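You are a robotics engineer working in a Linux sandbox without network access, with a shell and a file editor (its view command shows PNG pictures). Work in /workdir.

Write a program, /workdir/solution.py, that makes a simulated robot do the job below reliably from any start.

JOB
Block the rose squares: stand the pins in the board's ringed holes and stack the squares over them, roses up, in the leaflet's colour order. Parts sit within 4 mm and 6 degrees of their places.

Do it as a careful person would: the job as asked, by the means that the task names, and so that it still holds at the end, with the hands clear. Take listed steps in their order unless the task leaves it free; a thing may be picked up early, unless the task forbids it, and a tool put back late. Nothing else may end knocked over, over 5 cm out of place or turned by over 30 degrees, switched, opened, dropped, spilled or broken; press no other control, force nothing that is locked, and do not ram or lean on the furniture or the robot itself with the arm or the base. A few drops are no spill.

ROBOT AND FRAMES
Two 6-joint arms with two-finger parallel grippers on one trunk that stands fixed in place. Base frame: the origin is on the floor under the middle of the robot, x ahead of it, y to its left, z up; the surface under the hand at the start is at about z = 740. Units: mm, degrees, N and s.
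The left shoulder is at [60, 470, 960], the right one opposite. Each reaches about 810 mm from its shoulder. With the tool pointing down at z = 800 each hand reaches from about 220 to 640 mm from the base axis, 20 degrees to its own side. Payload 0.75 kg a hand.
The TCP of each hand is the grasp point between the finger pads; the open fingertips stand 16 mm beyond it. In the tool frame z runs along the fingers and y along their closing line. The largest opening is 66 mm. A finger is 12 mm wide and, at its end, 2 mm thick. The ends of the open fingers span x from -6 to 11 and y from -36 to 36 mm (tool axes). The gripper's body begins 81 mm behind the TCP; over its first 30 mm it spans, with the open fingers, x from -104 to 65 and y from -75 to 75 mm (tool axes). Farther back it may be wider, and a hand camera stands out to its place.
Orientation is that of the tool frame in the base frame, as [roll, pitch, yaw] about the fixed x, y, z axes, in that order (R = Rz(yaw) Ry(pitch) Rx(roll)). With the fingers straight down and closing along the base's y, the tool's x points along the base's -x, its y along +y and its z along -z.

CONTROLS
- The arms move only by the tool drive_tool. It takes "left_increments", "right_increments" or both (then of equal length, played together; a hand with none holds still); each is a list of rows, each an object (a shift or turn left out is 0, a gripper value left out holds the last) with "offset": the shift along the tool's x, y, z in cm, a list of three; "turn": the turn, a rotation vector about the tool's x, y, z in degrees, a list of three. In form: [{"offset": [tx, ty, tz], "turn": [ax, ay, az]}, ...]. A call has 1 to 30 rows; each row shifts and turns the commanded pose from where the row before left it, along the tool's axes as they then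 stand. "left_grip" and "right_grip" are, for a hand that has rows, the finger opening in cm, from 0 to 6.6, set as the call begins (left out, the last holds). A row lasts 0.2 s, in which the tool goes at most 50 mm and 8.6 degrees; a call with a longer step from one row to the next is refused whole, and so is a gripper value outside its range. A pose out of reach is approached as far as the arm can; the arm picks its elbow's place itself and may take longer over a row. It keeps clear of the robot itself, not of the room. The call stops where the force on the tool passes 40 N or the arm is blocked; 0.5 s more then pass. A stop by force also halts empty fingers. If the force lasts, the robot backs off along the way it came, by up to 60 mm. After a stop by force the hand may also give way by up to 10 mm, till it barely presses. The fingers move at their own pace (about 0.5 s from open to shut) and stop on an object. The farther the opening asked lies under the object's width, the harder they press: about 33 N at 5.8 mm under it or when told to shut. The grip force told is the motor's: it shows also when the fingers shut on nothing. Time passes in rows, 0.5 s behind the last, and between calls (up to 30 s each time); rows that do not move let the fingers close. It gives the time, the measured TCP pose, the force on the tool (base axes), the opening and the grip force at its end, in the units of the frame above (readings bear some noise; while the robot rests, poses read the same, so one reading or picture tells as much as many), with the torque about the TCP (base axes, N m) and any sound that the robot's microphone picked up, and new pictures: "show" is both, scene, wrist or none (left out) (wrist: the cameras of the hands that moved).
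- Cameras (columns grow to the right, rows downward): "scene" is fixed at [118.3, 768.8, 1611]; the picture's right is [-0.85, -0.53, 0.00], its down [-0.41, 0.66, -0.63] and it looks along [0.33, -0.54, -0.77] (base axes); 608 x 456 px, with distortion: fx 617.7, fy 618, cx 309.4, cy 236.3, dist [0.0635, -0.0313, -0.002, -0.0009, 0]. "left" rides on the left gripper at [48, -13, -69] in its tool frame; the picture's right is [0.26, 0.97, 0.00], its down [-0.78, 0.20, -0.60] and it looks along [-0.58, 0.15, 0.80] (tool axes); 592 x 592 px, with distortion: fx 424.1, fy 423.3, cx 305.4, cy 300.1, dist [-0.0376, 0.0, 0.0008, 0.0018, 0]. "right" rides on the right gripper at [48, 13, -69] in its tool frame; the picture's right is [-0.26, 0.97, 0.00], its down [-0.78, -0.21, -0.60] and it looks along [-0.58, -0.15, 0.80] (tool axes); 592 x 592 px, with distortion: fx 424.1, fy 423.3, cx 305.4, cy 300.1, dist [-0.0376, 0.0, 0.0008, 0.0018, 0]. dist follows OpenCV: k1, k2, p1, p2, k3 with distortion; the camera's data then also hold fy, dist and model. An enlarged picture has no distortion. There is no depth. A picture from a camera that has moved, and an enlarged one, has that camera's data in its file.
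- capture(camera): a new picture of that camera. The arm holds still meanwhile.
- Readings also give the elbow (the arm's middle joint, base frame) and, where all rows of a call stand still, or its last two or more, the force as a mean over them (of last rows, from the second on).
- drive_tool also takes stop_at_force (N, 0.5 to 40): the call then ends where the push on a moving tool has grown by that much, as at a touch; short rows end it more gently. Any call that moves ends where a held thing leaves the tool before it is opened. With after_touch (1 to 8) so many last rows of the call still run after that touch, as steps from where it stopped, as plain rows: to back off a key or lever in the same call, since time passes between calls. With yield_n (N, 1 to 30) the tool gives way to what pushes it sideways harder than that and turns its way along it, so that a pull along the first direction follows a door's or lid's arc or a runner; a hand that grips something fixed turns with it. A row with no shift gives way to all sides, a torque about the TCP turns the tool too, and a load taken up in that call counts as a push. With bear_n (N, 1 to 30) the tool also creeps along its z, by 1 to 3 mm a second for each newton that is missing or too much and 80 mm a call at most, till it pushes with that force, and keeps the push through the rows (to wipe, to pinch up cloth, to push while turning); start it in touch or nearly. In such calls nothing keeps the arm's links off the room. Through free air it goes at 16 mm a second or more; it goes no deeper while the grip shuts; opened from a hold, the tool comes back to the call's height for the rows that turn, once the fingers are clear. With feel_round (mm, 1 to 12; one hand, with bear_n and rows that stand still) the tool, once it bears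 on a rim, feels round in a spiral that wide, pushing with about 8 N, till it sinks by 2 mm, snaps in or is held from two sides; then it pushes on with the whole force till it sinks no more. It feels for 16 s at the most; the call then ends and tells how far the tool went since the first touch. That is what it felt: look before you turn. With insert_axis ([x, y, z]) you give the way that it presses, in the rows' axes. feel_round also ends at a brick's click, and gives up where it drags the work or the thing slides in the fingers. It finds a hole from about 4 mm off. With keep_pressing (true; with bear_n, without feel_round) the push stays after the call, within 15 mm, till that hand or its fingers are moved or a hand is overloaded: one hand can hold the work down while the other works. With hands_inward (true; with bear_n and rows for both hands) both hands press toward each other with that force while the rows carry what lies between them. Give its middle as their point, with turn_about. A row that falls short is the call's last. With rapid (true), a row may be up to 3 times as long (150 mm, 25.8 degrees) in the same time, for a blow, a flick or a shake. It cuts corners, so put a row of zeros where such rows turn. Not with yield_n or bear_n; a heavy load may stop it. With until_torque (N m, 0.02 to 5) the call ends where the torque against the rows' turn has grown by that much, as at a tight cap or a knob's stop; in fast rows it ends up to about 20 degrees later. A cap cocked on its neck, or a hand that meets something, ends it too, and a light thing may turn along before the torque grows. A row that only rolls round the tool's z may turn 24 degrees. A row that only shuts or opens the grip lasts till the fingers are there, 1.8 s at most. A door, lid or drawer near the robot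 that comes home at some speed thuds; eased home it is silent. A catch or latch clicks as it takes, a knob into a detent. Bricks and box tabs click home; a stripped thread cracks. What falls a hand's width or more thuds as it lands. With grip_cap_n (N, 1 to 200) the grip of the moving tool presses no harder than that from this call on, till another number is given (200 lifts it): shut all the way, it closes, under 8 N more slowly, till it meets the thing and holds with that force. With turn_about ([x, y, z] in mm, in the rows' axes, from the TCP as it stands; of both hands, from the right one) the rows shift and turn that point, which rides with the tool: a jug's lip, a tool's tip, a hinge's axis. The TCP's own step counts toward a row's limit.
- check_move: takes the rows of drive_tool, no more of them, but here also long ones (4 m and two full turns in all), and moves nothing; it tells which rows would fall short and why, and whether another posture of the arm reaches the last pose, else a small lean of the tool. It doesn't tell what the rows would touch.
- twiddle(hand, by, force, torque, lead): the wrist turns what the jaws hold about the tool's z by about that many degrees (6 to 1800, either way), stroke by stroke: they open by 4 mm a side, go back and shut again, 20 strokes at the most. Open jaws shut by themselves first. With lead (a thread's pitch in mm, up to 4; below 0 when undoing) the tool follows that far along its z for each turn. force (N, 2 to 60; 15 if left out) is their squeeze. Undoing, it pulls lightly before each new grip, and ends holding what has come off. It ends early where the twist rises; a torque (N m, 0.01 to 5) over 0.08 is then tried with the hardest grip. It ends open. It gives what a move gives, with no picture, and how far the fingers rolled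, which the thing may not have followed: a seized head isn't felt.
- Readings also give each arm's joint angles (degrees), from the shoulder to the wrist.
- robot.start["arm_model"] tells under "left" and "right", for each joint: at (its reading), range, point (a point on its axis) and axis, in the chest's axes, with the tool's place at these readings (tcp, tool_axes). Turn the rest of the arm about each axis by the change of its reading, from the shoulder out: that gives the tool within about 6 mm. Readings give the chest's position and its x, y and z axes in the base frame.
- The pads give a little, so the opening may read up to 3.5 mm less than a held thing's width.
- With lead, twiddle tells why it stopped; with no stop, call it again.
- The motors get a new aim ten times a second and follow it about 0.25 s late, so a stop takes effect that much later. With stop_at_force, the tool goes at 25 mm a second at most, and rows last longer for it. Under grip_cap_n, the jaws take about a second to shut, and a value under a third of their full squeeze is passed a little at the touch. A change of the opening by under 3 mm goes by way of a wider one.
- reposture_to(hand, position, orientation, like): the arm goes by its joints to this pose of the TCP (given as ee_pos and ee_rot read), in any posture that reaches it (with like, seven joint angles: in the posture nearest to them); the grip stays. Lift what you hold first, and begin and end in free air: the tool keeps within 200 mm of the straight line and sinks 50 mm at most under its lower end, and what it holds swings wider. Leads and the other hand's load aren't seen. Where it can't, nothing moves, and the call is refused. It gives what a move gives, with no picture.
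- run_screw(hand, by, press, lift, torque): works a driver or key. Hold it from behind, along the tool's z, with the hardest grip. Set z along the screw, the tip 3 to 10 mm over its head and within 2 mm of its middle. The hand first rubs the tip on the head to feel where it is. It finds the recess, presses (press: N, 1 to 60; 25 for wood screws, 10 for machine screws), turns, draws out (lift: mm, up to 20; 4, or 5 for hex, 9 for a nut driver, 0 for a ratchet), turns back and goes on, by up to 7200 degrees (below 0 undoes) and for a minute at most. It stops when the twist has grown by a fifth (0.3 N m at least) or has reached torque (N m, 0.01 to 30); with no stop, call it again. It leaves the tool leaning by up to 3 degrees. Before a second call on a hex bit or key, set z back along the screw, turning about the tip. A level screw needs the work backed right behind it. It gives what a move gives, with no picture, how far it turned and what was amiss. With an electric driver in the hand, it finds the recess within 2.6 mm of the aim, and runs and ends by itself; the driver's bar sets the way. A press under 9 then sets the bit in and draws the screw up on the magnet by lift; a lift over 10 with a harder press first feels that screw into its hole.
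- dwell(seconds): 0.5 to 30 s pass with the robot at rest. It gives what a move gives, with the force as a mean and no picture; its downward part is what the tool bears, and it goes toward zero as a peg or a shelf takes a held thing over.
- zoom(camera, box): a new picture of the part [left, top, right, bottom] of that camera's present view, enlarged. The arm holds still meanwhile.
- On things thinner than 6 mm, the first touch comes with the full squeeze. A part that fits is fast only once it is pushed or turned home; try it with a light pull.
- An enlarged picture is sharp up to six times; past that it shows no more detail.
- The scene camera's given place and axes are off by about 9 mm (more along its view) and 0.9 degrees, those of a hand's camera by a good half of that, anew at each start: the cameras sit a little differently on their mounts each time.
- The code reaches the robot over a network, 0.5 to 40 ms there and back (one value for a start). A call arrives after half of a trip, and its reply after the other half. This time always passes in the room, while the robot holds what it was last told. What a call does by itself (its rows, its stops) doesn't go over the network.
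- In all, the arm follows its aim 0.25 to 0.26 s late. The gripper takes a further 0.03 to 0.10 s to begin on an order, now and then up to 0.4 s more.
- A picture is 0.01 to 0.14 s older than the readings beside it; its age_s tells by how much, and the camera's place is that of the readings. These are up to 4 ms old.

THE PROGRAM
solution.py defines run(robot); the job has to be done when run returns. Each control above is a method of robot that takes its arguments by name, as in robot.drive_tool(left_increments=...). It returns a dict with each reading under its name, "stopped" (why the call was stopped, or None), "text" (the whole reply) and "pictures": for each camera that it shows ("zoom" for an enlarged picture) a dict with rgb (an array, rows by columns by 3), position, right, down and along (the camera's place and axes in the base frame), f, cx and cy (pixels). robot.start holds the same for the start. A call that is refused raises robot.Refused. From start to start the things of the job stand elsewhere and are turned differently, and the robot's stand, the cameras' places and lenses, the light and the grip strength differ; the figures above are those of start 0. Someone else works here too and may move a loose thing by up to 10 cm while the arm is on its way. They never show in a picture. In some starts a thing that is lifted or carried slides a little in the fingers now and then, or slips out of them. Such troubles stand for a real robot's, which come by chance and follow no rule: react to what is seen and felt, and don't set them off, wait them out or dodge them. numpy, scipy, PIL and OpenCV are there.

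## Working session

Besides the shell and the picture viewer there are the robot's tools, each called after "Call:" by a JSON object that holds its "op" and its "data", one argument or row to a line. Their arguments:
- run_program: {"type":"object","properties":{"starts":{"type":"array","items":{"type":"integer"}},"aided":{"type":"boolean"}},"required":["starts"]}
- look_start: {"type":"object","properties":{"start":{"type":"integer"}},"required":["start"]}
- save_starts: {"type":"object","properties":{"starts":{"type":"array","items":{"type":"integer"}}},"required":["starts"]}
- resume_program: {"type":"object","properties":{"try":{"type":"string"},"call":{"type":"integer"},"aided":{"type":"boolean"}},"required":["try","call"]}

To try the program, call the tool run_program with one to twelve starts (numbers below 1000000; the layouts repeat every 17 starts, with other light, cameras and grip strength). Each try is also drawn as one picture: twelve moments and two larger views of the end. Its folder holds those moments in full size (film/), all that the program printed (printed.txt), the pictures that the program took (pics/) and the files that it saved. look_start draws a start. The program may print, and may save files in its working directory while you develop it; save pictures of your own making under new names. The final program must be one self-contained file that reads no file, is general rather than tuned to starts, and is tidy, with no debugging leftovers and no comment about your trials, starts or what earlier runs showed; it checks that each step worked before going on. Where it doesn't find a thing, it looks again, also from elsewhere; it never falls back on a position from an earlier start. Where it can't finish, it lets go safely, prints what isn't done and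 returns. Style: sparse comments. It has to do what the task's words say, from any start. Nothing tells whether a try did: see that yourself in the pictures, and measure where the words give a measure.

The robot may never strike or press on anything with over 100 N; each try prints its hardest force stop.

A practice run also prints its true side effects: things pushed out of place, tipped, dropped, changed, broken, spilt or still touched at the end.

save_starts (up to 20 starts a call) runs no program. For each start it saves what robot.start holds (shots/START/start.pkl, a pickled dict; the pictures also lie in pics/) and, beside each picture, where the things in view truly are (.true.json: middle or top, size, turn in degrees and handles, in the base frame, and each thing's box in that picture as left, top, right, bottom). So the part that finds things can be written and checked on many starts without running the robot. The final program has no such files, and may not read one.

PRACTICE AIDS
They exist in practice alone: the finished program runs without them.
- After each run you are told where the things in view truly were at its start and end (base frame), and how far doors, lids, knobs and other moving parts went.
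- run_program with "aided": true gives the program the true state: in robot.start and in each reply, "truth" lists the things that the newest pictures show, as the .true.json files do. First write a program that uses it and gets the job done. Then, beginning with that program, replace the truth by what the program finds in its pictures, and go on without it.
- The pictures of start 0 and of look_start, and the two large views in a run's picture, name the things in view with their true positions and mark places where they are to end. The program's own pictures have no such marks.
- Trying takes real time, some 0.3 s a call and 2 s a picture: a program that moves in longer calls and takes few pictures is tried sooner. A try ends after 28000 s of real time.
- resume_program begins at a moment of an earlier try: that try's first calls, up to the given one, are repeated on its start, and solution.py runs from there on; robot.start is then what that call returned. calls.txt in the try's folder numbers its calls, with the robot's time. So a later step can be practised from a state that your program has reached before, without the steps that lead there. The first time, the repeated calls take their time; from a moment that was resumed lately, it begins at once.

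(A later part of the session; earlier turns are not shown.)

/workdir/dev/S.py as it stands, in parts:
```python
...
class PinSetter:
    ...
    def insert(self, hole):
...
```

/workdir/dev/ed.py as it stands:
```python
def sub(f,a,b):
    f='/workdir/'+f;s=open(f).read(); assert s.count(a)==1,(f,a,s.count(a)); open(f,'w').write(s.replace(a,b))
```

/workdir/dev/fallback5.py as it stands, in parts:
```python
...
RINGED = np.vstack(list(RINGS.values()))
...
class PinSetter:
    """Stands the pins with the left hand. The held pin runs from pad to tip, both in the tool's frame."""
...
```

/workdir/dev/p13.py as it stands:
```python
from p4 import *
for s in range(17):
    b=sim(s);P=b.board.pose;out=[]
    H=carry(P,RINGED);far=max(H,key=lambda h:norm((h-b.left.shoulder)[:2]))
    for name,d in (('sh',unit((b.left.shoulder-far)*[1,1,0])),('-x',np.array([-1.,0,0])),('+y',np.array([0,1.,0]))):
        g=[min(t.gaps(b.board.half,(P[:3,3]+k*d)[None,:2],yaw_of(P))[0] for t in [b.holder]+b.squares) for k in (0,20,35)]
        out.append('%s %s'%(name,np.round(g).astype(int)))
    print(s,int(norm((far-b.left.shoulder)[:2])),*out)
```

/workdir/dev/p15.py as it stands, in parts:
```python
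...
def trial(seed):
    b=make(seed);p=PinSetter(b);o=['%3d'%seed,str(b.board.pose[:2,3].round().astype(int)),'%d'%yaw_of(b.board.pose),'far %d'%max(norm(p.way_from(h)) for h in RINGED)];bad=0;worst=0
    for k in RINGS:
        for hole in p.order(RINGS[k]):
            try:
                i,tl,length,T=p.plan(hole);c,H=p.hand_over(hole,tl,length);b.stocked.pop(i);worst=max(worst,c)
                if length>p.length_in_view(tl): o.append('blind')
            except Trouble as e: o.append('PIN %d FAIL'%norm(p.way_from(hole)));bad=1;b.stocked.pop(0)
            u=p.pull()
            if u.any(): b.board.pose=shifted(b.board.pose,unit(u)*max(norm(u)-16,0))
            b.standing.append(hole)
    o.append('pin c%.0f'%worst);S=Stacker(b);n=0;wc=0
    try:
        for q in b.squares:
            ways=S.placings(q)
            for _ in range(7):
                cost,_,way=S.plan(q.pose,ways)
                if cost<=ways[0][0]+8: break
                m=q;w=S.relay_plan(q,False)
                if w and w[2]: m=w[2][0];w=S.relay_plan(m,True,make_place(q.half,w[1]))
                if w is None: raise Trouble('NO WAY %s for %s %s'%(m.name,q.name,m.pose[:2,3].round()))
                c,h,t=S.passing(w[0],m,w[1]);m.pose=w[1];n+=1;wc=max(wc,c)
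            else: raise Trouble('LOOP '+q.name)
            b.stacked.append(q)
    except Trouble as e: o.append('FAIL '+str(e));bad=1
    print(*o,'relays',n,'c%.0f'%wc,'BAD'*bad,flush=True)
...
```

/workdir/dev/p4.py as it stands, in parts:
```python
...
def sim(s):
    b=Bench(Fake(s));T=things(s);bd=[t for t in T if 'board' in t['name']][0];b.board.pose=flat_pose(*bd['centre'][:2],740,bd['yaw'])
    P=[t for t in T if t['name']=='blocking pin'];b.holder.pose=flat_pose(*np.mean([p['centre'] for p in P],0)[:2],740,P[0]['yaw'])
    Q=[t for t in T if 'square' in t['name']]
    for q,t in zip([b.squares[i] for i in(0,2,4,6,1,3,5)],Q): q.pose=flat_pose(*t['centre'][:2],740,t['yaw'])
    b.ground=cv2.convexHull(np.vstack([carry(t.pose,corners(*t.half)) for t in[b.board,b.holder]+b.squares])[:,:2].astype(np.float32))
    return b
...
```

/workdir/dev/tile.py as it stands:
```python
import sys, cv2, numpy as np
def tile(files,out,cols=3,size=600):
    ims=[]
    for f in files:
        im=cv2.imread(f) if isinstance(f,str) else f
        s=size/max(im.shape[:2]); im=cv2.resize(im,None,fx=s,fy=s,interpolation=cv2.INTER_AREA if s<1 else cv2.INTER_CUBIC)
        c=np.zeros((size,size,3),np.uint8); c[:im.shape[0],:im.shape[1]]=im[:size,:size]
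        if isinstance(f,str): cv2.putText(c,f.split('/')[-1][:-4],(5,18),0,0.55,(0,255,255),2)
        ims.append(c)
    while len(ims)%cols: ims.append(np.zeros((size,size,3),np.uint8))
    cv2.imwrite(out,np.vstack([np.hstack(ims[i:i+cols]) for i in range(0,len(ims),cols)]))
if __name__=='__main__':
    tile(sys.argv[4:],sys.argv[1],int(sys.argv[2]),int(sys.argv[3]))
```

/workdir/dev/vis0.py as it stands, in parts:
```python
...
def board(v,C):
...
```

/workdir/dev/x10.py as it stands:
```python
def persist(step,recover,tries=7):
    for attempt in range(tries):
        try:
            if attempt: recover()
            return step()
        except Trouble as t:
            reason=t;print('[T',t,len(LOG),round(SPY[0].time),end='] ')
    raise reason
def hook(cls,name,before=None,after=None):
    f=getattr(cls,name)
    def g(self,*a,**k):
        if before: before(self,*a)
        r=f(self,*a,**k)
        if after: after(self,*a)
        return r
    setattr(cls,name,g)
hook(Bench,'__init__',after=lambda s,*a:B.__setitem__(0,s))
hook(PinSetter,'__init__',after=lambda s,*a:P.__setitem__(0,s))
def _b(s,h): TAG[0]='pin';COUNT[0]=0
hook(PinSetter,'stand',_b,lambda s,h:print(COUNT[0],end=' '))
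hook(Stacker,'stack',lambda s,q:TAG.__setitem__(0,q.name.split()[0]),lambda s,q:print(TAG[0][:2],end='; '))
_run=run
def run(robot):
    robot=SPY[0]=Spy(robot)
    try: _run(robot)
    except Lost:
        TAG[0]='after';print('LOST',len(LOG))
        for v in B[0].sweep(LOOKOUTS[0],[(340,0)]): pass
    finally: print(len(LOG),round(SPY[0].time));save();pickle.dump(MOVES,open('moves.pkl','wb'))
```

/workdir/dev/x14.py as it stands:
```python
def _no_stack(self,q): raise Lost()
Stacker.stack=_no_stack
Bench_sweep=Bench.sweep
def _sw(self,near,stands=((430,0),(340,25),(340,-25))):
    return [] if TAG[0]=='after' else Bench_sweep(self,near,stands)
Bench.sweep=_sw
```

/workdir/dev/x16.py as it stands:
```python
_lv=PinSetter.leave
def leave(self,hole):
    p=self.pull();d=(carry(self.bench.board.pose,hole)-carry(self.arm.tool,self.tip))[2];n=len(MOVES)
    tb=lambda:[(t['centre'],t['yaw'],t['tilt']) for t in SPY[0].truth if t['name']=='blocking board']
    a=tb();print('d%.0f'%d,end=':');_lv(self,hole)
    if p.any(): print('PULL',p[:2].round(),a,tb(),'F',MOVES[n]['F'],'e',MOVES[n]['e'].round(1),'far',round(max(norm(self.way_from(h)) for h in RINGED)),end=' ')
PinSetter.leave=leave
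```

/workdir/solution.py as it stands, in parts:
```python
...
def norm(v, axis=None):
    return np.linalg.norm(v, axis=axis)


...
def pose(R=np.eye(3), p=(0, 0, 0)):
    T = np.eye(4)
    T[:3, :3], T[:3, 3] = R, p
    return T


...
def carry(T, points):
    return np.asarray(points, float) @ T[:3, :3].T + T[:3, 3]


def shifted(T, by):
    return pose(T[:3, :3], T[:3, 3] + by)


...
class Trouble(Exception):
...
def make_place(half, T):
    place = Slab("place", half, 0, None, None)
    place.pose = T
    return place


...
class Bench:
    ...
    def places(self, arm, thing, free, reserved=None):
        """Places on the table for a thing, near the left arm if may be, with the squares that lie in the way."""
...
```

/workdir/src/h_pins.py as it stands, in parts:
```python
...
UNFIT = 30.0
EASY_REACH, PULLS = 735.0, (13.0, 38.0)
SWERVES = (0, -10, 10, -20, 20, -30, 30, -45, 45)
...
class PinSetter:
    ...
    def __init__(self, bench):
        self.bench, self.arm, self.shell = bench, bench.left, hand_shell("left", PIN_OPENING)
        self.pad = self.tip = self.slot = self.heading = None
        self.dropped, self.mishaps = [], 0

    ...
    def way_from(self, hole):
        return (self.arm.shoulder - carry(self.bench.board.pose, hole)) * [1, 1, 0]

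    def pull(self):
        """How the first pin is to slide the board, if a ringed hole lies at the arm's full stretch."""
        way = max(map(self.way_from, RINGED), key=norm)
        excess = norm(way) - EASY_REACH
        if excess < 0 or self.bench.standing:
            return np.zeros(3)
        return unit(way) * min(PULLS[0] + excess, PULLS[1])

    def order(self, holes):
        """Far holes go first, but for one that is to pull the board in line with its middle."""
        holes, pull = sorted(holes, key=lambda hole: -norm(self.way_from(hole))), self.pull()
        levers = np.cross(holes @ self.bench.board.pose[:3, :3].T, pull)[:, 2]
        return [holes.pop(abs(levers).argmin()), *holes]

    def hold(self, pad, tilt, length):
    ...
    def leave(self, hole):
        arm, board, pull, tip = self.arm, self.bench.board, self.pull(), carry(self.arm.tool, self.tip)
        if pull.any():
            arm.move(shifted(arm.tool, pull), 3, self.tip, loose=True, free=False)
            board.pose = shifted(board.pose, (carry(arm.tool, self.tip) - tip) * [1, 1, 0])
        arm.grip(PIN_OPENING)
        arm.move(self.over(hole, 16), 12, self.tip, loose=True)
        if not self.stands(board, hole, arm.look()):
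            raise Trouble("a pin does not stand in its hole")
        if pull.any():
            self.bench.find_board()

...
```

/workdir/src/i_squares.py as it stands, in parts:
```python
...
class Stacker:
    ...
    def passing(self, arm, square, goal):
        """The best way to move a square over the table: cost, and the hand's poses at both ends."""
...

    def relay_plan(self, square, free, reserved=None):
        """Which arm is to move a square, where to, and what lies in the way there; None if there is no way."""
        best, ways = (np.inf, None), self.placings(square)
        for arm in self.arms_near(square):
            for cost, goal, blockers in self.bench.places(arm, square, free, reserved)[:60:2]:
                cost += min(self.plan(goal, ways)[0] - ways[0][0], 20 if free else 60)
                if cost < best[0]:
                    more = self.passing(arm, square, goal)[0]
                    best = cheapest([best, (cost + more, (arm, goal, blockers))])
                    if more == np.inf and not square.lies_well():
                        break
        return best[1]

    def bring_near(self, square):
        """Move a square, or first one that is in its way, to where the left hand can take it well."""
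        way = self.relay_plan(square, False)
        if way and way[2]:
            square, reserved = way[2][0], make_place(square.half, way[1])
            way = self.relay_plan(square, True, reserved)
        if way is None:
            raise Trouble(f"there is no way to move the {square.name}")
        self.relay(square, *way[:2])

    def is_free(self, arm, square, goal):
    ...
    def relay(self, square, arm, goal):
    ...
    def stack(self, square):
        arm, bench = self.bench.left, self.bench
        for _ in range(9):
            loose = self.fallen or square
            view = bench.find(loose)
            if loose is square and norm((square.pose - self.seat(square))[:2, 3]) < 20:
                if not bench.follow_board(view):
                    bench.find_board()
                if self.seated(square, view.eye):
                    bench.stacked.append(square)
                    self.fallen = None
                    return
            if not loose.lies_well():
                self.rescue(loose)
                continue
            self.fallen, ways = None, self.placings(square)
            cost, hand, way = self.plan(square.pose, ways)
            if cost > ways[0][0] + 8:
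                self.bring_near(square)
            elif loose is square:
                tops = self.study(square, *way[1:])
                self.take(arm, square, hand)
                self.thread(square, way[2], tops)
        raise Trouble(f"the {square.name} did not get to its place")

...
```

```bash
cd /workdir; cat > dev/t_seq.py <<'EOF'
import sys,glob,json,numpy as np
d='/workdir/runs/'+sys.argv[1]
F=sorted(glob.glob(d+'/pics/*.json'),key=lambda f:int(f.split('/')[-1].split('_')[0]))[3:]
print(' '.join('%s%s:%d'%(f.split('/')[-1].split('_')[0],'r'*('right' in f),json.load(open(f))['position'][2]) for f in F))
EOF
python3 dev/t_seq.py 046_start271828; python3 dev/t_seq.py 046_start777777 | cut -c750-1200
```

```text
006:1039 009:964 013:954 016:917 020:931 023:930 027:936 032r:1017 035r:932 039r:958 042r:934 046r:1068 051:1045 056r:1142 059r:1144 063r:1125 068:1125 071:1143 075:1144 078:962 083:909 093:899 099:940 103:924 106:895 118:906 124:1049 127:961 132:887 140:877 146:918 149:905 157:872 166:882 172:962 176:896 184:890 190:928 193:911 199:887 208:890 213:962 217:911 225:905 231:941 234:924 238:899 248:912 253:964 258:874 266:857 272:898 276:880 285:855 298:899 302:881 305:854 318:896 321:881 326:851 338:897 341:879 351:851 364:900 369:884 378:852 386:896 390:881 398:856 414r:973 420:897 423:882 427:855 442:865 448:963 454:887 466:880 471:917 474:901 481:875 490:887 495:964 499:892 506:886 513:926 518:909 522:886 532:894 538:962 542:904 549:895 555:934 558:920 562:890 571:899 576:947 579:943 582:944 586:840 591:807 599:926 604:890 612:880 619:881 628:880 638:881 646:882 657:881 670:1047 673:947 676:943 679:945 684:840 689:807 696:927 705:895 710:881 713:888 724:954 728r:943 731r:1051 734r:944 738r:855 743r:820 748r:849 759:944 762:930 765:932 769:827 774:797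 780:912 786:881 795:868 798:876 808:939 813r:920 817:1050 820:924 825r:923 828r:1053 831r:943 835r:843 842r:810 847r:844 856r:925 859r:1053 862r:925 867r:819 873r:790 880r:899 889:941 892:945 895:944 899:842 906:810 913:932 923:915 935:1046 938:940 941:945 944:945 948:842 953:810 960:924 965:889 973:879 976:887 983:964 986:948 989:919 992:927 998:817 1006:784 1013:908 1020:867 1025:855 1028:871 1038:961 1041:941 1044:946 1047:946 1051:842 1057:807 1064:924 1075:911 1084:897 1087:886 1096:979 1101r:941 1104r:1052 1107r:943 1112r:841 1118r:809 1125r:917 1135:944 1138:930 1141:931 1146:829 1151:1055 1154:944 1157:985 1160:928 1163:933 1167:830 1173:798 1179:915 1188:879 1193:867 1196:878 1207:960 1212r:943 1215r:1052 1218r:943 1222r:843 1227r:809 1233r:839 1242:941 1245:945 1248:946 1252:841 1261:811 1267:927 1271:907 1276:897 1279:884 1289:995
 489r:940 492r:1044 495r:942 499r:846 504r:812 510r:841 520:943 523:958 526:957 530:850 536:818 543:936 549:924 562:1077 565:943 568:959 571:956 575:850 580:821 587:940 592:897 597:885 600:900 612:967 615:923 621r:1045 624r:927 628r:823 634r:796 639r:828 649:945 652:946 655:946 659:838 666:807 673:929 679:909 684:897 687:887 694:982 697:946 700:958 703:958 707:856 712:822 720:939 731:923 740:913 743:898 755:982 758:939 761:947 764:947 768:844 773:
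```

```bash
cd /workdir; cat > dev/v13.py <<'EOF'
import sys,glob,cv2
sys.path.insert(0,'/workdir/dev')
from tile import tile
ims=[]
for a in sys.argv[3:]:
    r,ns=a.split(':')
    for n in ns.split(','):
        im=cv2.imread(glob.glob('/workdir/runs/%s/pics/%03d_*.png'%(r,int(n)))[0]);cv2.putText(im,r[9:]+' '+n,(5,585),0,.8,(0,255,255),2);ims.append(im)
tile(ims,'/workdir/dev/t.png',int(sys.argv[1]),int(sys.argv[2]))
EOF
python3 dev/v13.py 4 440 046_start271828:285,305,351,427,599,604,612,657,913,923,705,973 046_start777777:543,549,587,592
```

```text
(no output)
```

View /workdir/dev/t.png

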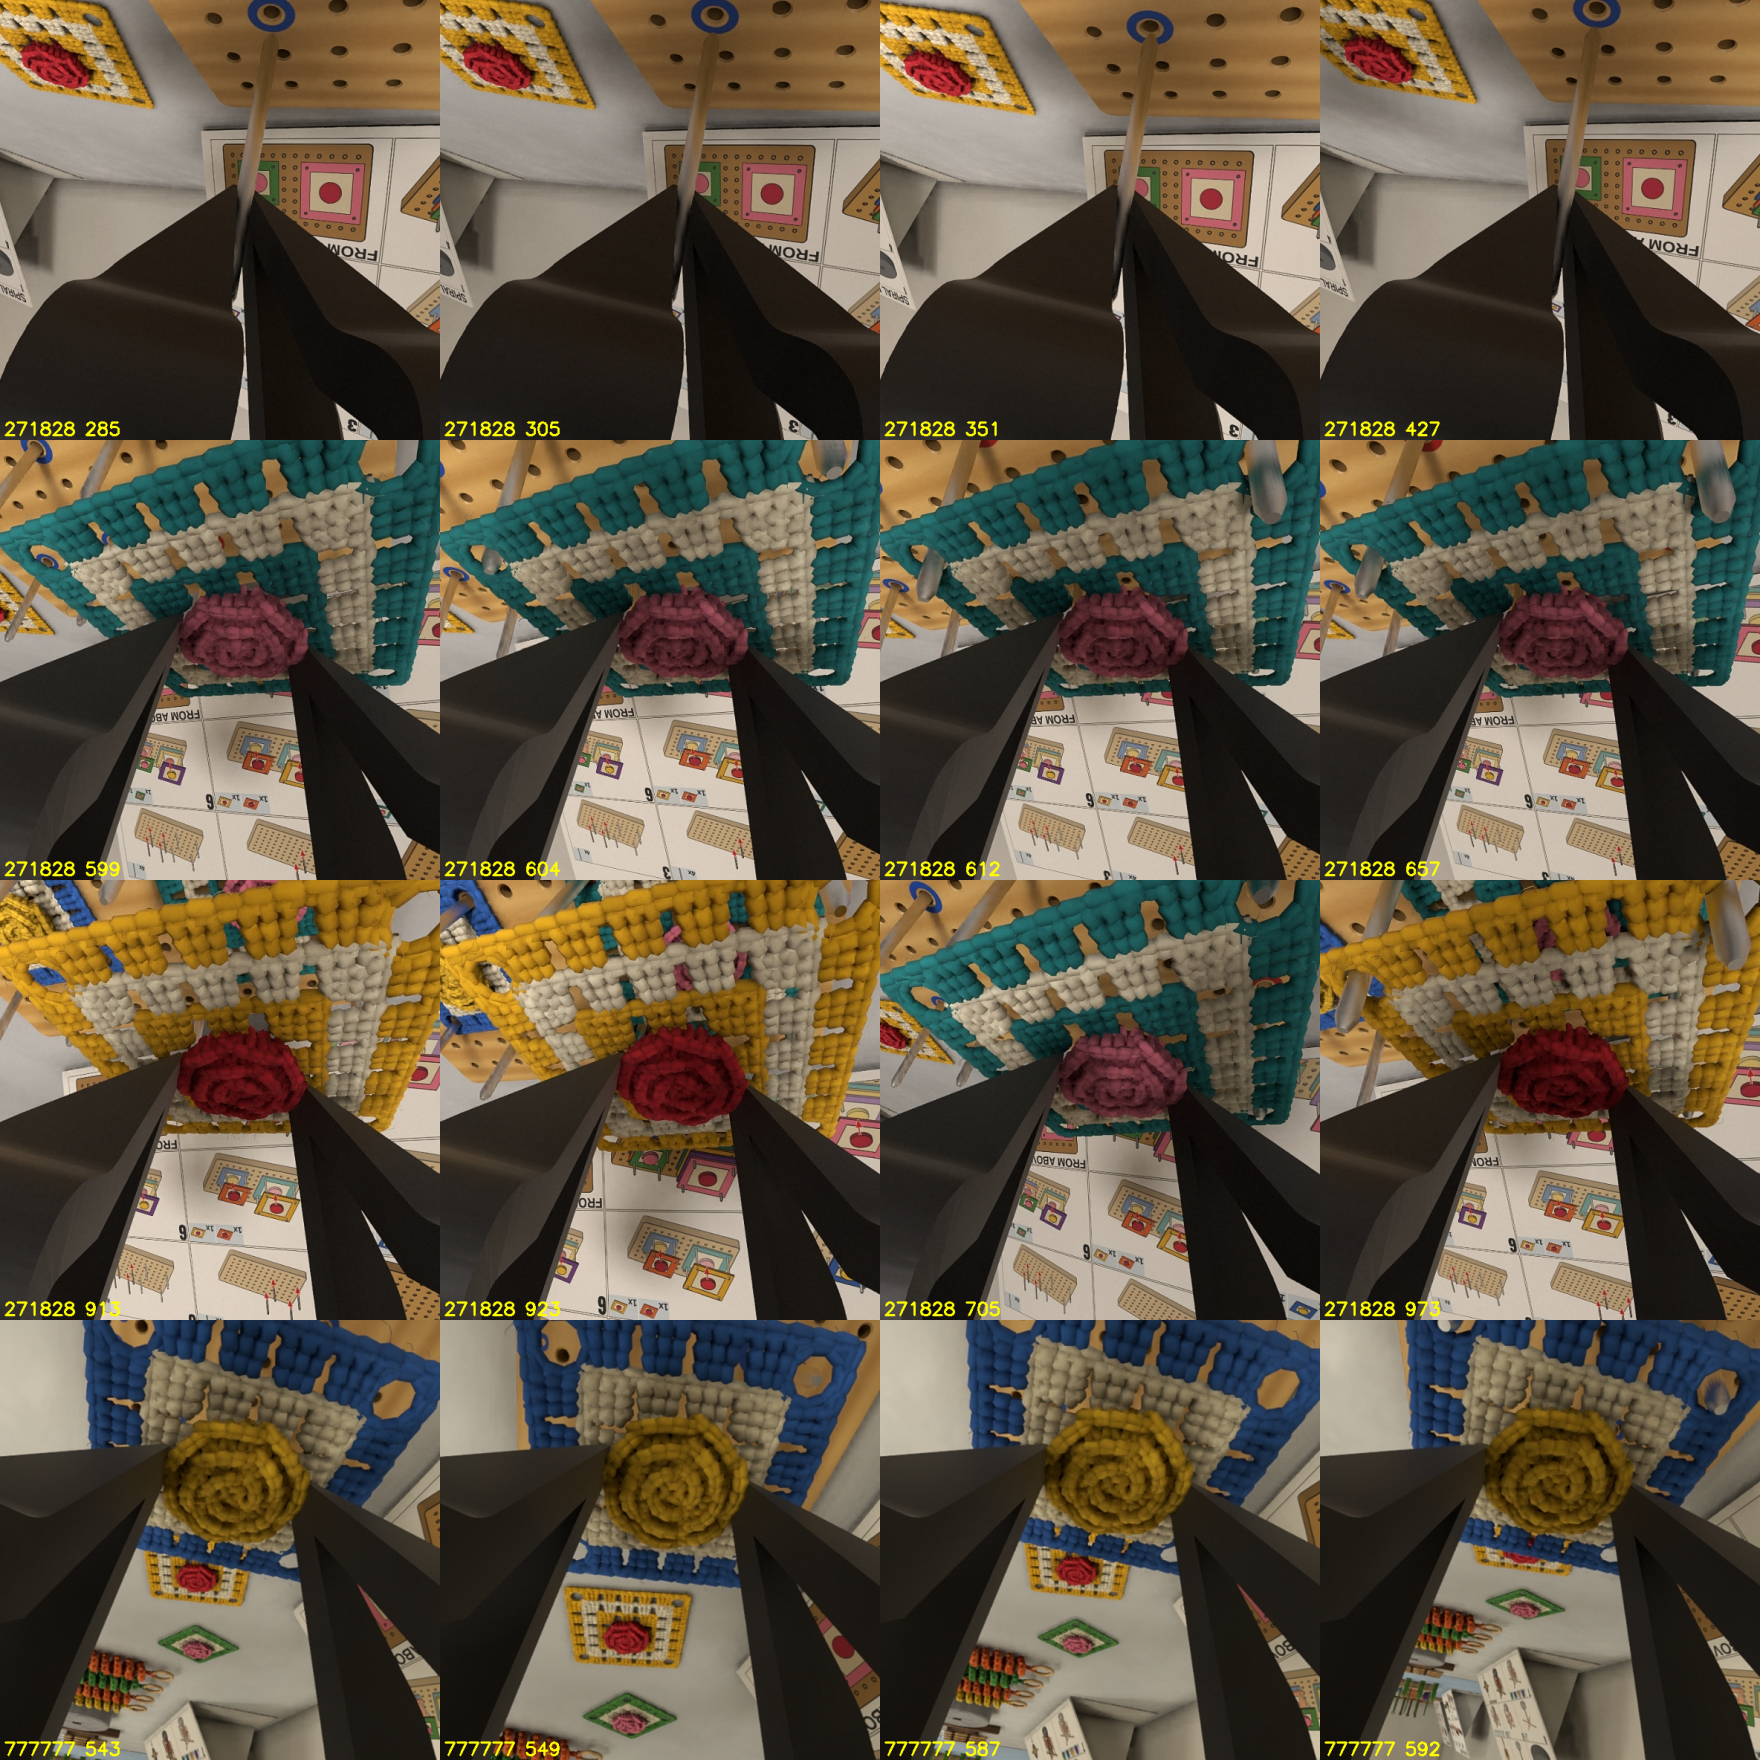

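```bash
cd /workdir; python3 - <<'EOF'
import sys; sys.path.insert(0,'dev')
from ed import sub
f='src/h_pins.py'
sub(f,"EASY_REACH, PULLS = 735.0, (13.0, 38.0)","EASY_REACH, PULLS = 725.0, (18.0, 44.0)")
sub(f,"self.dropped, self.mishaps = [], 0","self.dropped, self.mishaps, self.pulled = [], 0, False")
sub(f,"if excess < 0 or self.bench.standing:","if excess < 0 or self.pulled or self.bench.standing:")
sub(f,'''        """Far holes go first, but for one that is to pull the board in line with its middle."""
        holes, pull = sorted(holes, key=lambda hole: -norm(self.way_from(hole))), self.pull()
        levers = np.cross(holes @ self.bench.board.pose[:3, :3].T, pull)[:, 2]
        return [holes.pop(abs(levers).argmin()), *holes]
''','''        """Far holes go first, but for one in reach that is to pull the board in line with its middle."""
        holes, pull = sorted(holes, key=lambda hole: -norm(self.way_from(hole))), self.pull()
        levers = np.cross(holes @ self.bench.board.pose[:3, :3].T, pull)[:, 2]
        stretch = np.maximum(norm(self.way_from(holes), 1) - EASY_REACH - 10, 0)
        return [holes.pop(np.argmin(abs(levers) + 3 * norm(pull) * stretch)), *holes]
''')
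sub(f,'''            board.pose = shifted(board.pose, (carry(arm.tool, self.tip) - tip) * [1, 1, 0])
''','''            board.pose, self.pulled = shifted(board.pose, (carry(arm.tool, self.tip) - tip) * [1, 1, 0]), True
''')
f='src/i_squares.py'
sub(f,'''    def relay_plan(self, square, free, reserved=None):''','''    def relay_plan(self, square, free, reserved=None, shunned=()):''')
sub(f,'''            for cost, goal, blockers in self.bench.places(arm, square, free, reserved)[:60:2]:
''','''            places = [place for place in self.bench.places(arm, square, free, reserved)
                      if all(norm((place[1] - T)[:2, 3]) > 22 for T in shunned)]
            for cost, goal, blockers in places[:60:2]:
''')
sub(f,'''    def bring_near(self, square):
        """Move a square, or first one that is in its way, to where the left hand can take it well."""
        way = self.relay_plan(square, False)
        if way and way[2]:
            square, reserved = way[2][0], make_place(square.half, way[1])
            way = self.relay_plan(square, True, reserved)
        if way is None:
            raise Trouble(f"there is no way to move the {square.name}")
        self.relay(square, *way[:2])
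''','''    def next_relay(self, square):
        """What to move, by which arm and where to, so that the left hand can take a square well."""
        shunned = []
        while way := self.relay_plan(square, False, shunned=shunned):
            arm, goal, blockers = way
            if not blockers:
                return square, arm, goal
            if way := self.relay_plan(blockers[0], True, make_place(square.half, goal)):
                return blockers[0], *way[:2]
            shunned.append(goal)
        raise Trouble(f"there is no way to move the {square.name}")
''')
sub(f,"                self.bring_near(square)","                self.relay(*self.next_relay(square))")
s=open('dev/p15.py').read()
a=s.index("                m=q;w=S.relay_plan");b=s.index("            else: raise Trouble('LOOP")
s=s[:a]+"                m,arm,goal=S.next_relay(q);c,h,t=S.passing(arm,m,goal);m.pose=goal;n+=1;wc=max(wc,c)\n"+s[b:]
s=s.replace("max(norm(u)-16,0)","max(norm(u)-6,0)")
open('dev/p15.py','w').write(s)
EOF
python3 dev/build.py; awk 'length>120' solution.py; export OMP_NUM_THREADS=1 OPENBLAS_NUM_THREADS=1; cat > dev/p18.py <<'EOF'
import p15
from p4 import *
p15.make=lambda s:sim(s)
for s in eval(sys.argv[1]): p15.trial(s)
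EOF
(python3 dev/p18.py "[6,15,14,16,4,5]" > /tmp/a.txt 2>&1 &) ; time python3 dev/p15.py "[66,226,248,292,201,257,9,82]"; cat /tmp/a.txt; python3 dev/p13.py | grep -E "^(6|15|14|16) "
```

```text
 66 [637 119] -83 far 748 pin c1 relays 7 c13 
226 [638  70] 83 far 793 pin c23 FAIL there is no way to move the yellow square relays 2 c2 BAD
248 [640 106] 91 far 782 pin c2 relays 4 c24 
292 [638 106] 0 far 781 pin c4 relays 5 c6 
201 [625  55] -77 far 783 pin c3 relays 5 c24 
257 [648 156] 177 far 783 pin c9 relays 4 c9 
  9 [607  70] 98 far 784 pin c3 relays 4 c13 
 82 [649 187] 175 far 770 pin c4 FAIL there is no way to move the yellow square relays 1 c6 BAD
  6 [634  97] -88 far 755 pin c2 relays 4 c24 
 15 [644 103] -99 far 747 pin c1 relays 5 c8 
 14 [581 112] -88 far 704 pin c2 relays 4 c7 
 16 [534  73] -84 far 698 pin c1 relays 4 c15 
  4 [582 178] -84 far 669 pin c1 relays 4 c8 
  5 [587 150] -96 far 676 pin c1 relays 3 c1 
6 755 sh [16 10  4] -x [16 22  9] +y [ 16  -3 -17]
14 704 sh [26 28 17] -x [26 23  8] +y [26 23  8]
15 747 sh [36 29 22] -x [36 33 31] +y [36 19  4]
16 698 sh [34 19  7] -x [34 25 10] +y [34 14 -1]
real	1m11.228s
user	1m10.675s
sys	0m0.164s
```

```bash
cd /workdir; cat > dev/x18.py <<'EOF'
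_order=PinSetter.order
def order(self,holes):
    global EASY_REACH
    far=max(norm(self.way_from(h)) for h in RINGED)
    if not self.bench.standing and far<725: EASY_REACH=far-58
    return _order(self,holes)
PinSetter.order=order
EOF
python3 dev/build.py dev/x_common.py dev/x10.py dev/x14.py dev/x16.py dev/x18.py
```

```text
(no output)
```

Call:
{"op": "run_program", "data": {
  "starts": [0,7,16,6,271828],
  "aided": true
}}

```text
start 0: the program crashed; ended at 52 s after 47 calls; force stops 0; side effects: none; picture: runs/047_start0/film.png
truly, at the start (base frame, mm): blocking board middle [524.0, 151.0, 752.0], turned 179.0 degrees; blocking pin middle [304.0, 206.0, 789.0], turned -97.0 degrees; blocking pin middle [339.0, 201.0, 789.0], turned -97.0 degrees; blocking pin middle [299.0, 166.0, 789.0], turned -97.0 degrees; blocking pin middle [334.0, 161.0, 789.0], turned -97.0 degrees; large rose square middle [357.0, 409.0, 747.0], turned 87.0 degrees; large rose square middle [515.0, -69.0, 747.0], turned 151.0 degrees; large rose square middle [552.0, 332.0, 747.0], turned -145.0 degrees; large rose square middle [333.0, -56.0, 747.0], turned -85.0 degrees; blocking pin middle [293.0, 126.0, 789.0], turned -97.0 degrees; blocking pin middle [329.0, 122.0, 789.0], turned -97.0 degrees; blocking pin middle [288.0, 87.0, 789.0], turned -97.0 degrees; blocking pin middle [324.0, 82.0, 789.0], turned -97.0 degrees; small rose square middle [352.0, -235.0, 747.0], turned 138.0 degrees; small rose square middle [638.0, 495.0, 747.0], turned 133.0 degrees; small rose square middle [609.0, -226.0, 747.0], turned 118.0 degrees
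truly, at the end (base frame, mm): blocking board middle [524.0, 151.0, 752.0], turned 179.0 degrees; blocking pin middle [304.0, 206.0, 789.0], turned -97.0 degrees; blocking pin middle [339.0, 201.0, 789.0], turned -97.0 degrees; large rose square middle [357.0, 409.0, 747.0], turned 87.0 degrees; large rose square middle [515.0, -69.0, 747.0], turned 151.0 degrees; large rose square middle [552.0, 332.0, 747.0], turned -145.0 degrees; large rose square middle [333.0, -56.0, 747.0], turned -85.0 degrees; small rose square middle [352.0, -235.0, 747.0], turned 138.0 degrees; small rose square middle [638.0, 495.0, 747.0], turned 133.0 degrees; small rose square middle [609.0, -226.0, 747.0], turned 118.0 degrees; mobile spiral middle [369.0, -332.0, 754.0], turned -90.0 degrees; mobile spiral middle [369.0, -398.0, 754.0], turned -90.0 degrees; mobile spiral middle [369.0, -464.0, 754.0], turned -90.0 degrees; mobile spiral middle [549.0, -332.0, 754.0], turned -90.0 degrees; mobile spiral middle [549.0, -398.0, 754.0], turned -90.0 degrees; mobile spiral middle [369.0, -530.0, 754.0], turned -90.0 degrees
14 52
Traceback (most recent call last):
  File "solution.py", line 2020, in run
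    try: _run(robot)
         ~~~~^^^^^^^
  File "solution.py", line 1913, in run
    persist(bench.prepare, bench.clear_hands, 4)
    ~~~~~~~^^^^^^^^^^^^^^^^^^^^^^^^^^^^^^^^^^^^^
  File "solution.py", line 2000, in persist
    return step()
  File "solution.py", line 1081, in prepare
    missing = [thing for thing in missing if not self.notice(view, thing)]
                                                 ~~~~~~~~~~~^^^^^^^^^^^^^
  File "solution.py", line 1984, in notice
    o=thing.pose;r=_no(self,view,thing,*a)
                   ~~~^^^^^^^^^^^^^^^^^^^^
  File "solution.py", line 1097, in notice
    T = thing.fit(view, guesses, ON_TABLE, (8, 4, 2), 0.55)
  File "solution.py", line 1965, in fit
    if LOG: LOG[-1].setdefault('fits',[]).append((self.name,guess[0],T,list(SUP)))
                                                            ~~~~~^^^
IndexError: list index out of range

start 7: the program crashed; ended at 56 s after 53 calls; force stops 0; side effects: none; picture: runs/047_start7/film.png
truly, at the start (base frame, mm): blocking board middle [498.0, 196.0, 752.0], turned 81.0 degrees; blocking pin middle [322.0, 230.0, 789.0], turned -96.0 degrees; blocking pin middle [358.0, 227.0, 789.0], turned -96.0 degrees; blocking pin middle [318.0, 190.0, 789.0], turned -96.0 degrees; blocking pin middle [354.0, 187.0, 789.0], turned -96.0 degrees; large rose square middle [318.0, 447.0, 747.0], turned -70.0 degrees; large rose square middle [490.0, -31.0, 747.0], turned 13.0 degrees; large rose square middle [554.0, 424.0, 747.0], turned 88.0 degrees; large rose square middle [360.0, -92.0, 747.0], turned 88.0 degrees; blocking pin middle [314.0, 151.0, 789.0], turned -96.0 degrees; blocking pin middle [350.0, 147.0, 789.0], turned -96.0 degrees; blocking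 pin middle [310.0, 111.0, 789.0], turned -96.0 degrees; blocking pin middle [346.0, 107.0, 789.0], turned -96.0 degrees; small rose square middle [382.0, -232.0, 747.0], turned -173.0 degrees; small rose square middle [441.0, 510.0, 747.0], turned -95.0 degrees; small rose square middle [598.0, -206.0, 747.0], turned -71.0 degrees
truly, at the end (base frame, mm): blocking board middle [498.0, 196.0, 752.0], turned 81.0 degrees; blocking pin middle [322.0, 230.0, 789.0], turned -96.0 degrees; blocking pin middle [358.0, 227.0, 789.0], turned -96.0 degrees; blocking pin middle [318.0, 190.0, 789.0], turned -96.0 degrees; blocking pin middle [354.0, 187.0, 789.0], turned -96.0 degrees; large rose square middle [318.0, 447.0, 747.0], turned -70.0 degrees; large rose square middle [490.0, -31.0, 747.0], turned 13.0 degrees; large rose square middle [554.0, 424.0, 747.0], turned 88.0 degrees; large rose square middle [360.0, -92.0, 747.0], turned 88.0 degrees; blocking pin middle [314.0, 151.0, 789.0], turned -96.0 degrees; blocking pin middle [350.0, 147.0, 789.0], turned -96.0 degrees; blocking pin middle [310.0, 111.0, 789.0], turned -96.0 degrees; blocking pin middle [346.0, 107.0, 789.0], turned -96.0 degrees; small rose square middle [382.0, -232.0, 747.0], turned -173.0 degrees; small rose square middle [441.0, 510.0, 747.0], turned -95.0 degrees; small rose square middle [598.0, -206.0, 747.0], turned -71.0 degrees
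16 56
Traceback (most recent call last):
  File "solution.py", line 2020, in run
    try: _run(robot)
         ~~~~^^^^^^^
  File "solution.py", line 1913, in run
    persist(bench.prepare, bench.clear_hands, 4)
    ~~~~~~~^^^^^^^^^^^^^^^^^^^^^^^^^^^^^^^^^^^^^
  File "solution.py", line 2000, in persist
    return step()
  File "solution.py", line 1081, in prepare
    missing = [thing for thing in missing if not self.notice(view, thing)]
                                                 ~~~~~~~~~~~^^^^^^^^^^^^^
  File "solution.py", line 1984, in notice
    o=thing.pose;r=_no(self,view,thing,*a)
                   ~~~^^^^^^^^^^^^^^^^^^^^
  File "solution.py", line 1097, in notice
    T = thing.fit(view, guesses, ON_TABLE, (8, 4, 2), 0.55)
  File "solution.py", line 1965, in fit
    if LOG: LOG[-1].setdefault('fits',[]).append((self.name,guess[0],T,list(SUP)))
                                                            ~~~~~^^^
IndexError: list index out of range

start 16: the program crashed; ended at 54 s after 47 calls; force stops 0; side effects: none; picture: runs/047_start16/film.png
truly, at the start (base frame, mm): blocking board middle [534.0, 73.0, 752.0], turned -84.0 degrees; blocking pin middle [306.0, 124.0, 789.0], turned -64.0 degrees; blocking pin middle [338.0, 140.0, 789.0], turned -64.0 degrees; blocking pin middle [324.0, 88.0, 789.0], turned -64.0 degrees; blocking pin middle [356.0, 104.0, 789.0], turned -64.0 degrees; large rose square middle [340.0, 308.0, 747.0], turned -65.0 degrees; large rose square middle [612.0, -144.0, 747.0], turned -170.0 degrees; large rose square middle [480.0, 295.0, 747.0], turned -101.0 degrees; large rose square middle [370.0, -156.0, 747.0], turned 125.0 degrees; blocking pin middle [342.0, 53.0, 789.0], turned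 -64.0 degrees; blocking pin middle [374.0, 69.0, 789.0], turned -64.0 degrees; blocking pin middle [359.0, 17.0, 789.0], turned -64.0 degrees; blocking pin middle [391.0, 33.0, 789.0], turned -64.0 degrees; small rose square middle [330.0, -330.0, 747.0], turned 75.0 degrees; small rose square middle [478.0, 426.0, 747.0], turned 78.0 degrees; small rose square middle [532.0, -281.0, 747.0], turned -72.0 degrees
truly, at the end (base frame, mm): blocking board middle [534.0, 73.0, 752.0], turned -84.0 degrees; blocking pin middle [306.0, 124.0, 789.0], turned -64.0 degrees; blocking pin middle [338.0, 140.0, 789.0], turned -64.0 degrees; blocking pin middle [324.0, 88.0, 789.0], turned -64.0 degrees; blocking pin middle [356.0, 104.0, 789.0], turned -64.0 degrees; large rose square middle [340.0, 308.0, 747.0], turned -65.0 degrees; large rose square middle [612.0, -144.0, 747.0], turned -170.0 degrees; large rose square middle [480.0, 295.0, 747.0], turned -101.0 degrees; large rose square middle [370.0, -156.0, 747.0], turned 125.0 degrees; blocking pin middle [342.0, 53.0, 789.0], turned -64.0 degrees; blocking pin middle [374.0, 69.0, 789.0], turned -64.0 degrees; blocking pin middle [359.0, 17.0, 789.0], turned -64.0 degrees; blocking pin middle [391.0, 33.0, 789.0], turned -64.0 degrees; small rose square middle [330.0, -330.0, 747.0], turned 75.0 degrees; small rose square middle [478.0, 426.0, 747.0], turned 78.0 degrees; small rose square middle [532.0, -281.0, 747.0], turned -72.0 degrees
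14 54
Traceback (most recent call last):
  File "solution.py", line 2020, in run
    try: _run(robot)
         ~~~~^^^^^^^
  File "solution.py", line 1913, in run
    persist(bench.prepare, bench.clear_hands, 4)
    ~~~~~~~^^^^^^^^^^^^^^^^^^^^^^^^^^^^^^^^^^^^^
  File "solution.py", line 2000, in persist
    return step()
  File "solution.py", line 1081, in prepare
    missing = [thing for thing in missing if not self.notice(view, thing)]
                                                 ~~~~~~~~~~~^^^^^^^^^^^^^
  File "solution.py", line 1984, in notice
    o=thing.pose;r=_no(self,view,thing,*a)
                   ~~~^^^^^^^^^^^^^^^^^^^^
  File "solution.py", line 1097, in notice
    T = thing.fit(view, guesses, ON_TABLE, (8, 4, 2), 0.55)
  File "solution.py", line 1965, in fit
    if LOG: LOG[-1].setdefault('fits',[]).append((self.name,guess[0],T,list(SUP)))
                                                            ~~~~~^^^
IndexError: list index out of range

start 6: the program crashed; ended at 54 s after 47 calls; force stops 0; side effects: none; picture: runs/047_start6/film.png
truly, at the start (base frame, mm): blocking board middle [634.0, 97.0, 752.0], turned -88.0 degrees; blocking pin middle [388.0, 89.0, 789.0], turned -87.0 degrees; blocking pin middle [424.0, 90.0, 789.0], turned -87.0 degrees; blocking pin middle [390.0, 49.0, 789.0], turned -87.0 degrees; blocking pin middle [426.0, 50.0, 789.0], turned -87.0 degrees; large rose square middle [456.0, 240.0, 747.0], turned -29.0 degrees; large rose square middle [648.0, -191.0, 747.0], turned -19.0 degrees; large rose square middle [680.0, 309.0, 747.0], turned -18.0 degrees; large rose square middle [436.0, -146.0, 747.0], turned -1.0 degrees; blocking pin middle [392.0, 9.0, 789.0], turned -87.0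 degrees; blocking pin middle [428.0, 11.0, 789.0], turned -87.0 degrees; blocking pin middle [394.0, -31.0, 789.0], turned -87.0 degrees; blocking pin middle [430.0, -29.0, 789.0], turned -87.0 degrees; small rose square middle [435.0, -336.0, 747.0], turned -147.0 degrees; small rose square middle [591.0, 450.0, 747.0], turned -174.0 degrees; small rose square middle [609.0, -338.0, 747.0], turned 92.0 degrees
truly, at the end (base frame, mm): blocking board middle [634.0, 97.0, 752.0], turned -88.0 degrees; blocking pin middle [388.0, 89.0, 789.0], turned -87.0 degrees; blocking pin middle [424.0, 90.0, 789.0], turned -87.0 degrees; blocking pin middle [390.0, 49.0, 789.0], turned -87.0 degrees; blocking pin middle [426.0, 50.0, 789.0], turned -87.0 degrees; large rose square middle [456.0, 240.0, 747.0], turned -29.0 degrees; large rose square middle [648.0, -191.0, 747.0], turned -19.0 degrees; large rose square middle [680.0, 309.0, 747.0], turned -18.0 degrees; large rose square middle [436.0, -146.0, 747.0], turned -1.0 degrees; blocking pin middle [392.0, 9.0, 789.0], turned -87.0 degrees; blocking pin middle [428.0, 11.0, 789.0], turned -87.0 degrees; blocking pin middle [394.0, -31.0, 789.0], turned -87.0 degrees; blocking pin middle [430.0, -29.0, 789.0], turned -87.0 degrees; small rose square middle [435.0, -336.0, 747.0], turned -147.0 degrees; small rose square middle [591.0, 450.0, 747.0], turned -174.0 degrees; small rose square middle [609.0, -338.0, 747.0], turned 92.0 degrees
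14 54
Traceback (most recent call last):
  File "solution.py", line 2020, in run
    try: _run(robot)
         ~~~~^^^^^^^
  File "solution.py", line 1913, in run
    persist(bench.prepare, bench.clear_hands, 4)
    ~~~~~~~^^^^^^^^^^^^^^^^^^^^^^^^^^^^^^^^^^^^^
  File "solution.py", line 2000, in persist
    return step()
  File "solution.py", line 1081, in prepare
    missing = [thing for thing in missing if not self.notice(view, thing)]
                                                 ~~~~~~~~~~~^^^^^^^^^^^^^
  File "solution.py", line 1984, in notice
    o=thing.pose;r=_no(self,view,thing,*a)
                   ~~~^^^^^^^^^^^^^^^^^^^^
  File "solution.py", line 1097, in notice
    T = thing.fit(view, guesses, ON_TABLE, (8, 4, 2), 0.55)
  File "solution.py", line 1965, in fit
    if LOG: LOG[-1].setdefault('fits',[]).append((self.name,guess[0],T,list(SUP)))
                                                            ~~~~~^^^
IndexError: list index out of range

start 271828: the program crashed; ended at 54 s after 47 calls; force stops 0; side effects: none; picture: runs/047_start271828/film.png
truly, at the start (base frame, mm): blocking board middle [644.0, 103.0, 752.0], turned -99.0 degrees; blocking pin middle [413.0, 171.0, 789.0], turned -86.0 degrees; blocking pin middle [449.0, 174.0, 789.0], turned -86.0 degrees; blocking pin middle [416.0, 132.0, 789.0], turned -86.0 degrees; blocking pin middle [452.0, 134.0, 789.0], turned -86.0 degrees; large rose square middle [461.0, 291.0, 747.0], turned -109.0 degrees; large rose square middle [667.0, -132.0, 747.0], turned -116.0 degrees; large rose square middle [654.0, 342.0, 747.0], turned -157.0 degrees; large rose square middle [487.0, -124.0, 747.0], turned 20.0 degrees; blocking pin middle [419.0, 92.0, 789.0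], turned -86.0 degrees; blocking pin middle [455.0, 94.0, 789.0], turned -86.0 degrees; blocking pin middle [422.0, 52.0, 789.0], turned -86.0 degrees; blocking pin middle [458.0, 54.0, 789.0], turned -86.0 degrees; small rose square middle [428.0, -266.0, 747.0], turned -59.0 degrees; small rose square middle [494.0, 479.0, 747.0], turned 84.0 degrees; small rose square middle [625.0, -292.0, 747.0], turned 5.0 degrees
truly, at the end (base frame, mm): blocking board middle [644.0, 103.0, 752.0], turned -99.0 degrees; blocking pin middle [413.0, 171.0, 789.0], turned -86.0 degrees; blocking pin middle [449.0, 174.0, 789.0], turned -86.0 degrees; blocking pin middle [416.0, 132.0, 789.0], turned -86.0 degrees; blocking pin middle [452.0, 134.0, 789.0], turned -86.0 degrees; large rose square middle [461.0, 291.0, 747.0], turned -109.0 degrees; large rose square middle [667.0, -132.0, 747.0], turned -116.0 degrees; large rose square middle [654.0, 342.0, 747.0], turned -157.0 degrees; large rose square middle [487.0, -124.0, 747.0], turned 20.0 degrees; blocking pin middle [419.0, 92.0, 789.0], turned -86.0 degrees; blocking pin middle [455.0, 94.0, 789.0], turned -86.0 degrees; blocking pin middle [422.0, 52.0, 789.0], turned -86.0 degrees; blocking pin middle [458.0, 54.0, 789.0], turned -86.0 degrees; small rose square middle [428.0, -266.0, 747.0], turned -59.0 degrees; small rose square middle [494.0, 479.0, 747.0], turned 84.0 degrees; small rose square middle [625.0, -292.0, 747.0], turned 5.0 degrees
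14 54
Traceback (most recent call last):
  File "solution.py", line 2020, in run
    try: _run(robot)
         ~~~~^^^^^^^
  File "solution.py", line 1913, in run
    persist(bench.prepare, bench.clear_hands, 4)
    ~~~~~~~^^^^^^^^^^^^^^^^^^^^^^^^^^^^^^^^^^^^^
  File "solution.py", line 2000, in persist
    return step()
  File "solution.py", line 1081, in prepare
    missing = [thing for thing in missing if not self.notice(view, thing)]
                                                 ~~~~~~~~~~~^^^^^^^^^^^^^
  File "solution.py", line 1984, in notice
    o=thing.pose;r=_no(self,view,thing,*a)
                   ~~~^^^^^^^^^^^^^^^^^^^^
  File "solution.py", line 1097, in notice
    T = thing.fit(view, guesses, ON_TABLE, (8, 4, 2), 0.55)
  File "solution.py", line 1965, in fit
    if LOG: LOG[-1].setdefault('fits',[]).append((self.name,guess[0],T,list(SUP)))
                                                            ~~~~~^^^
IndexError: list index out of range
```

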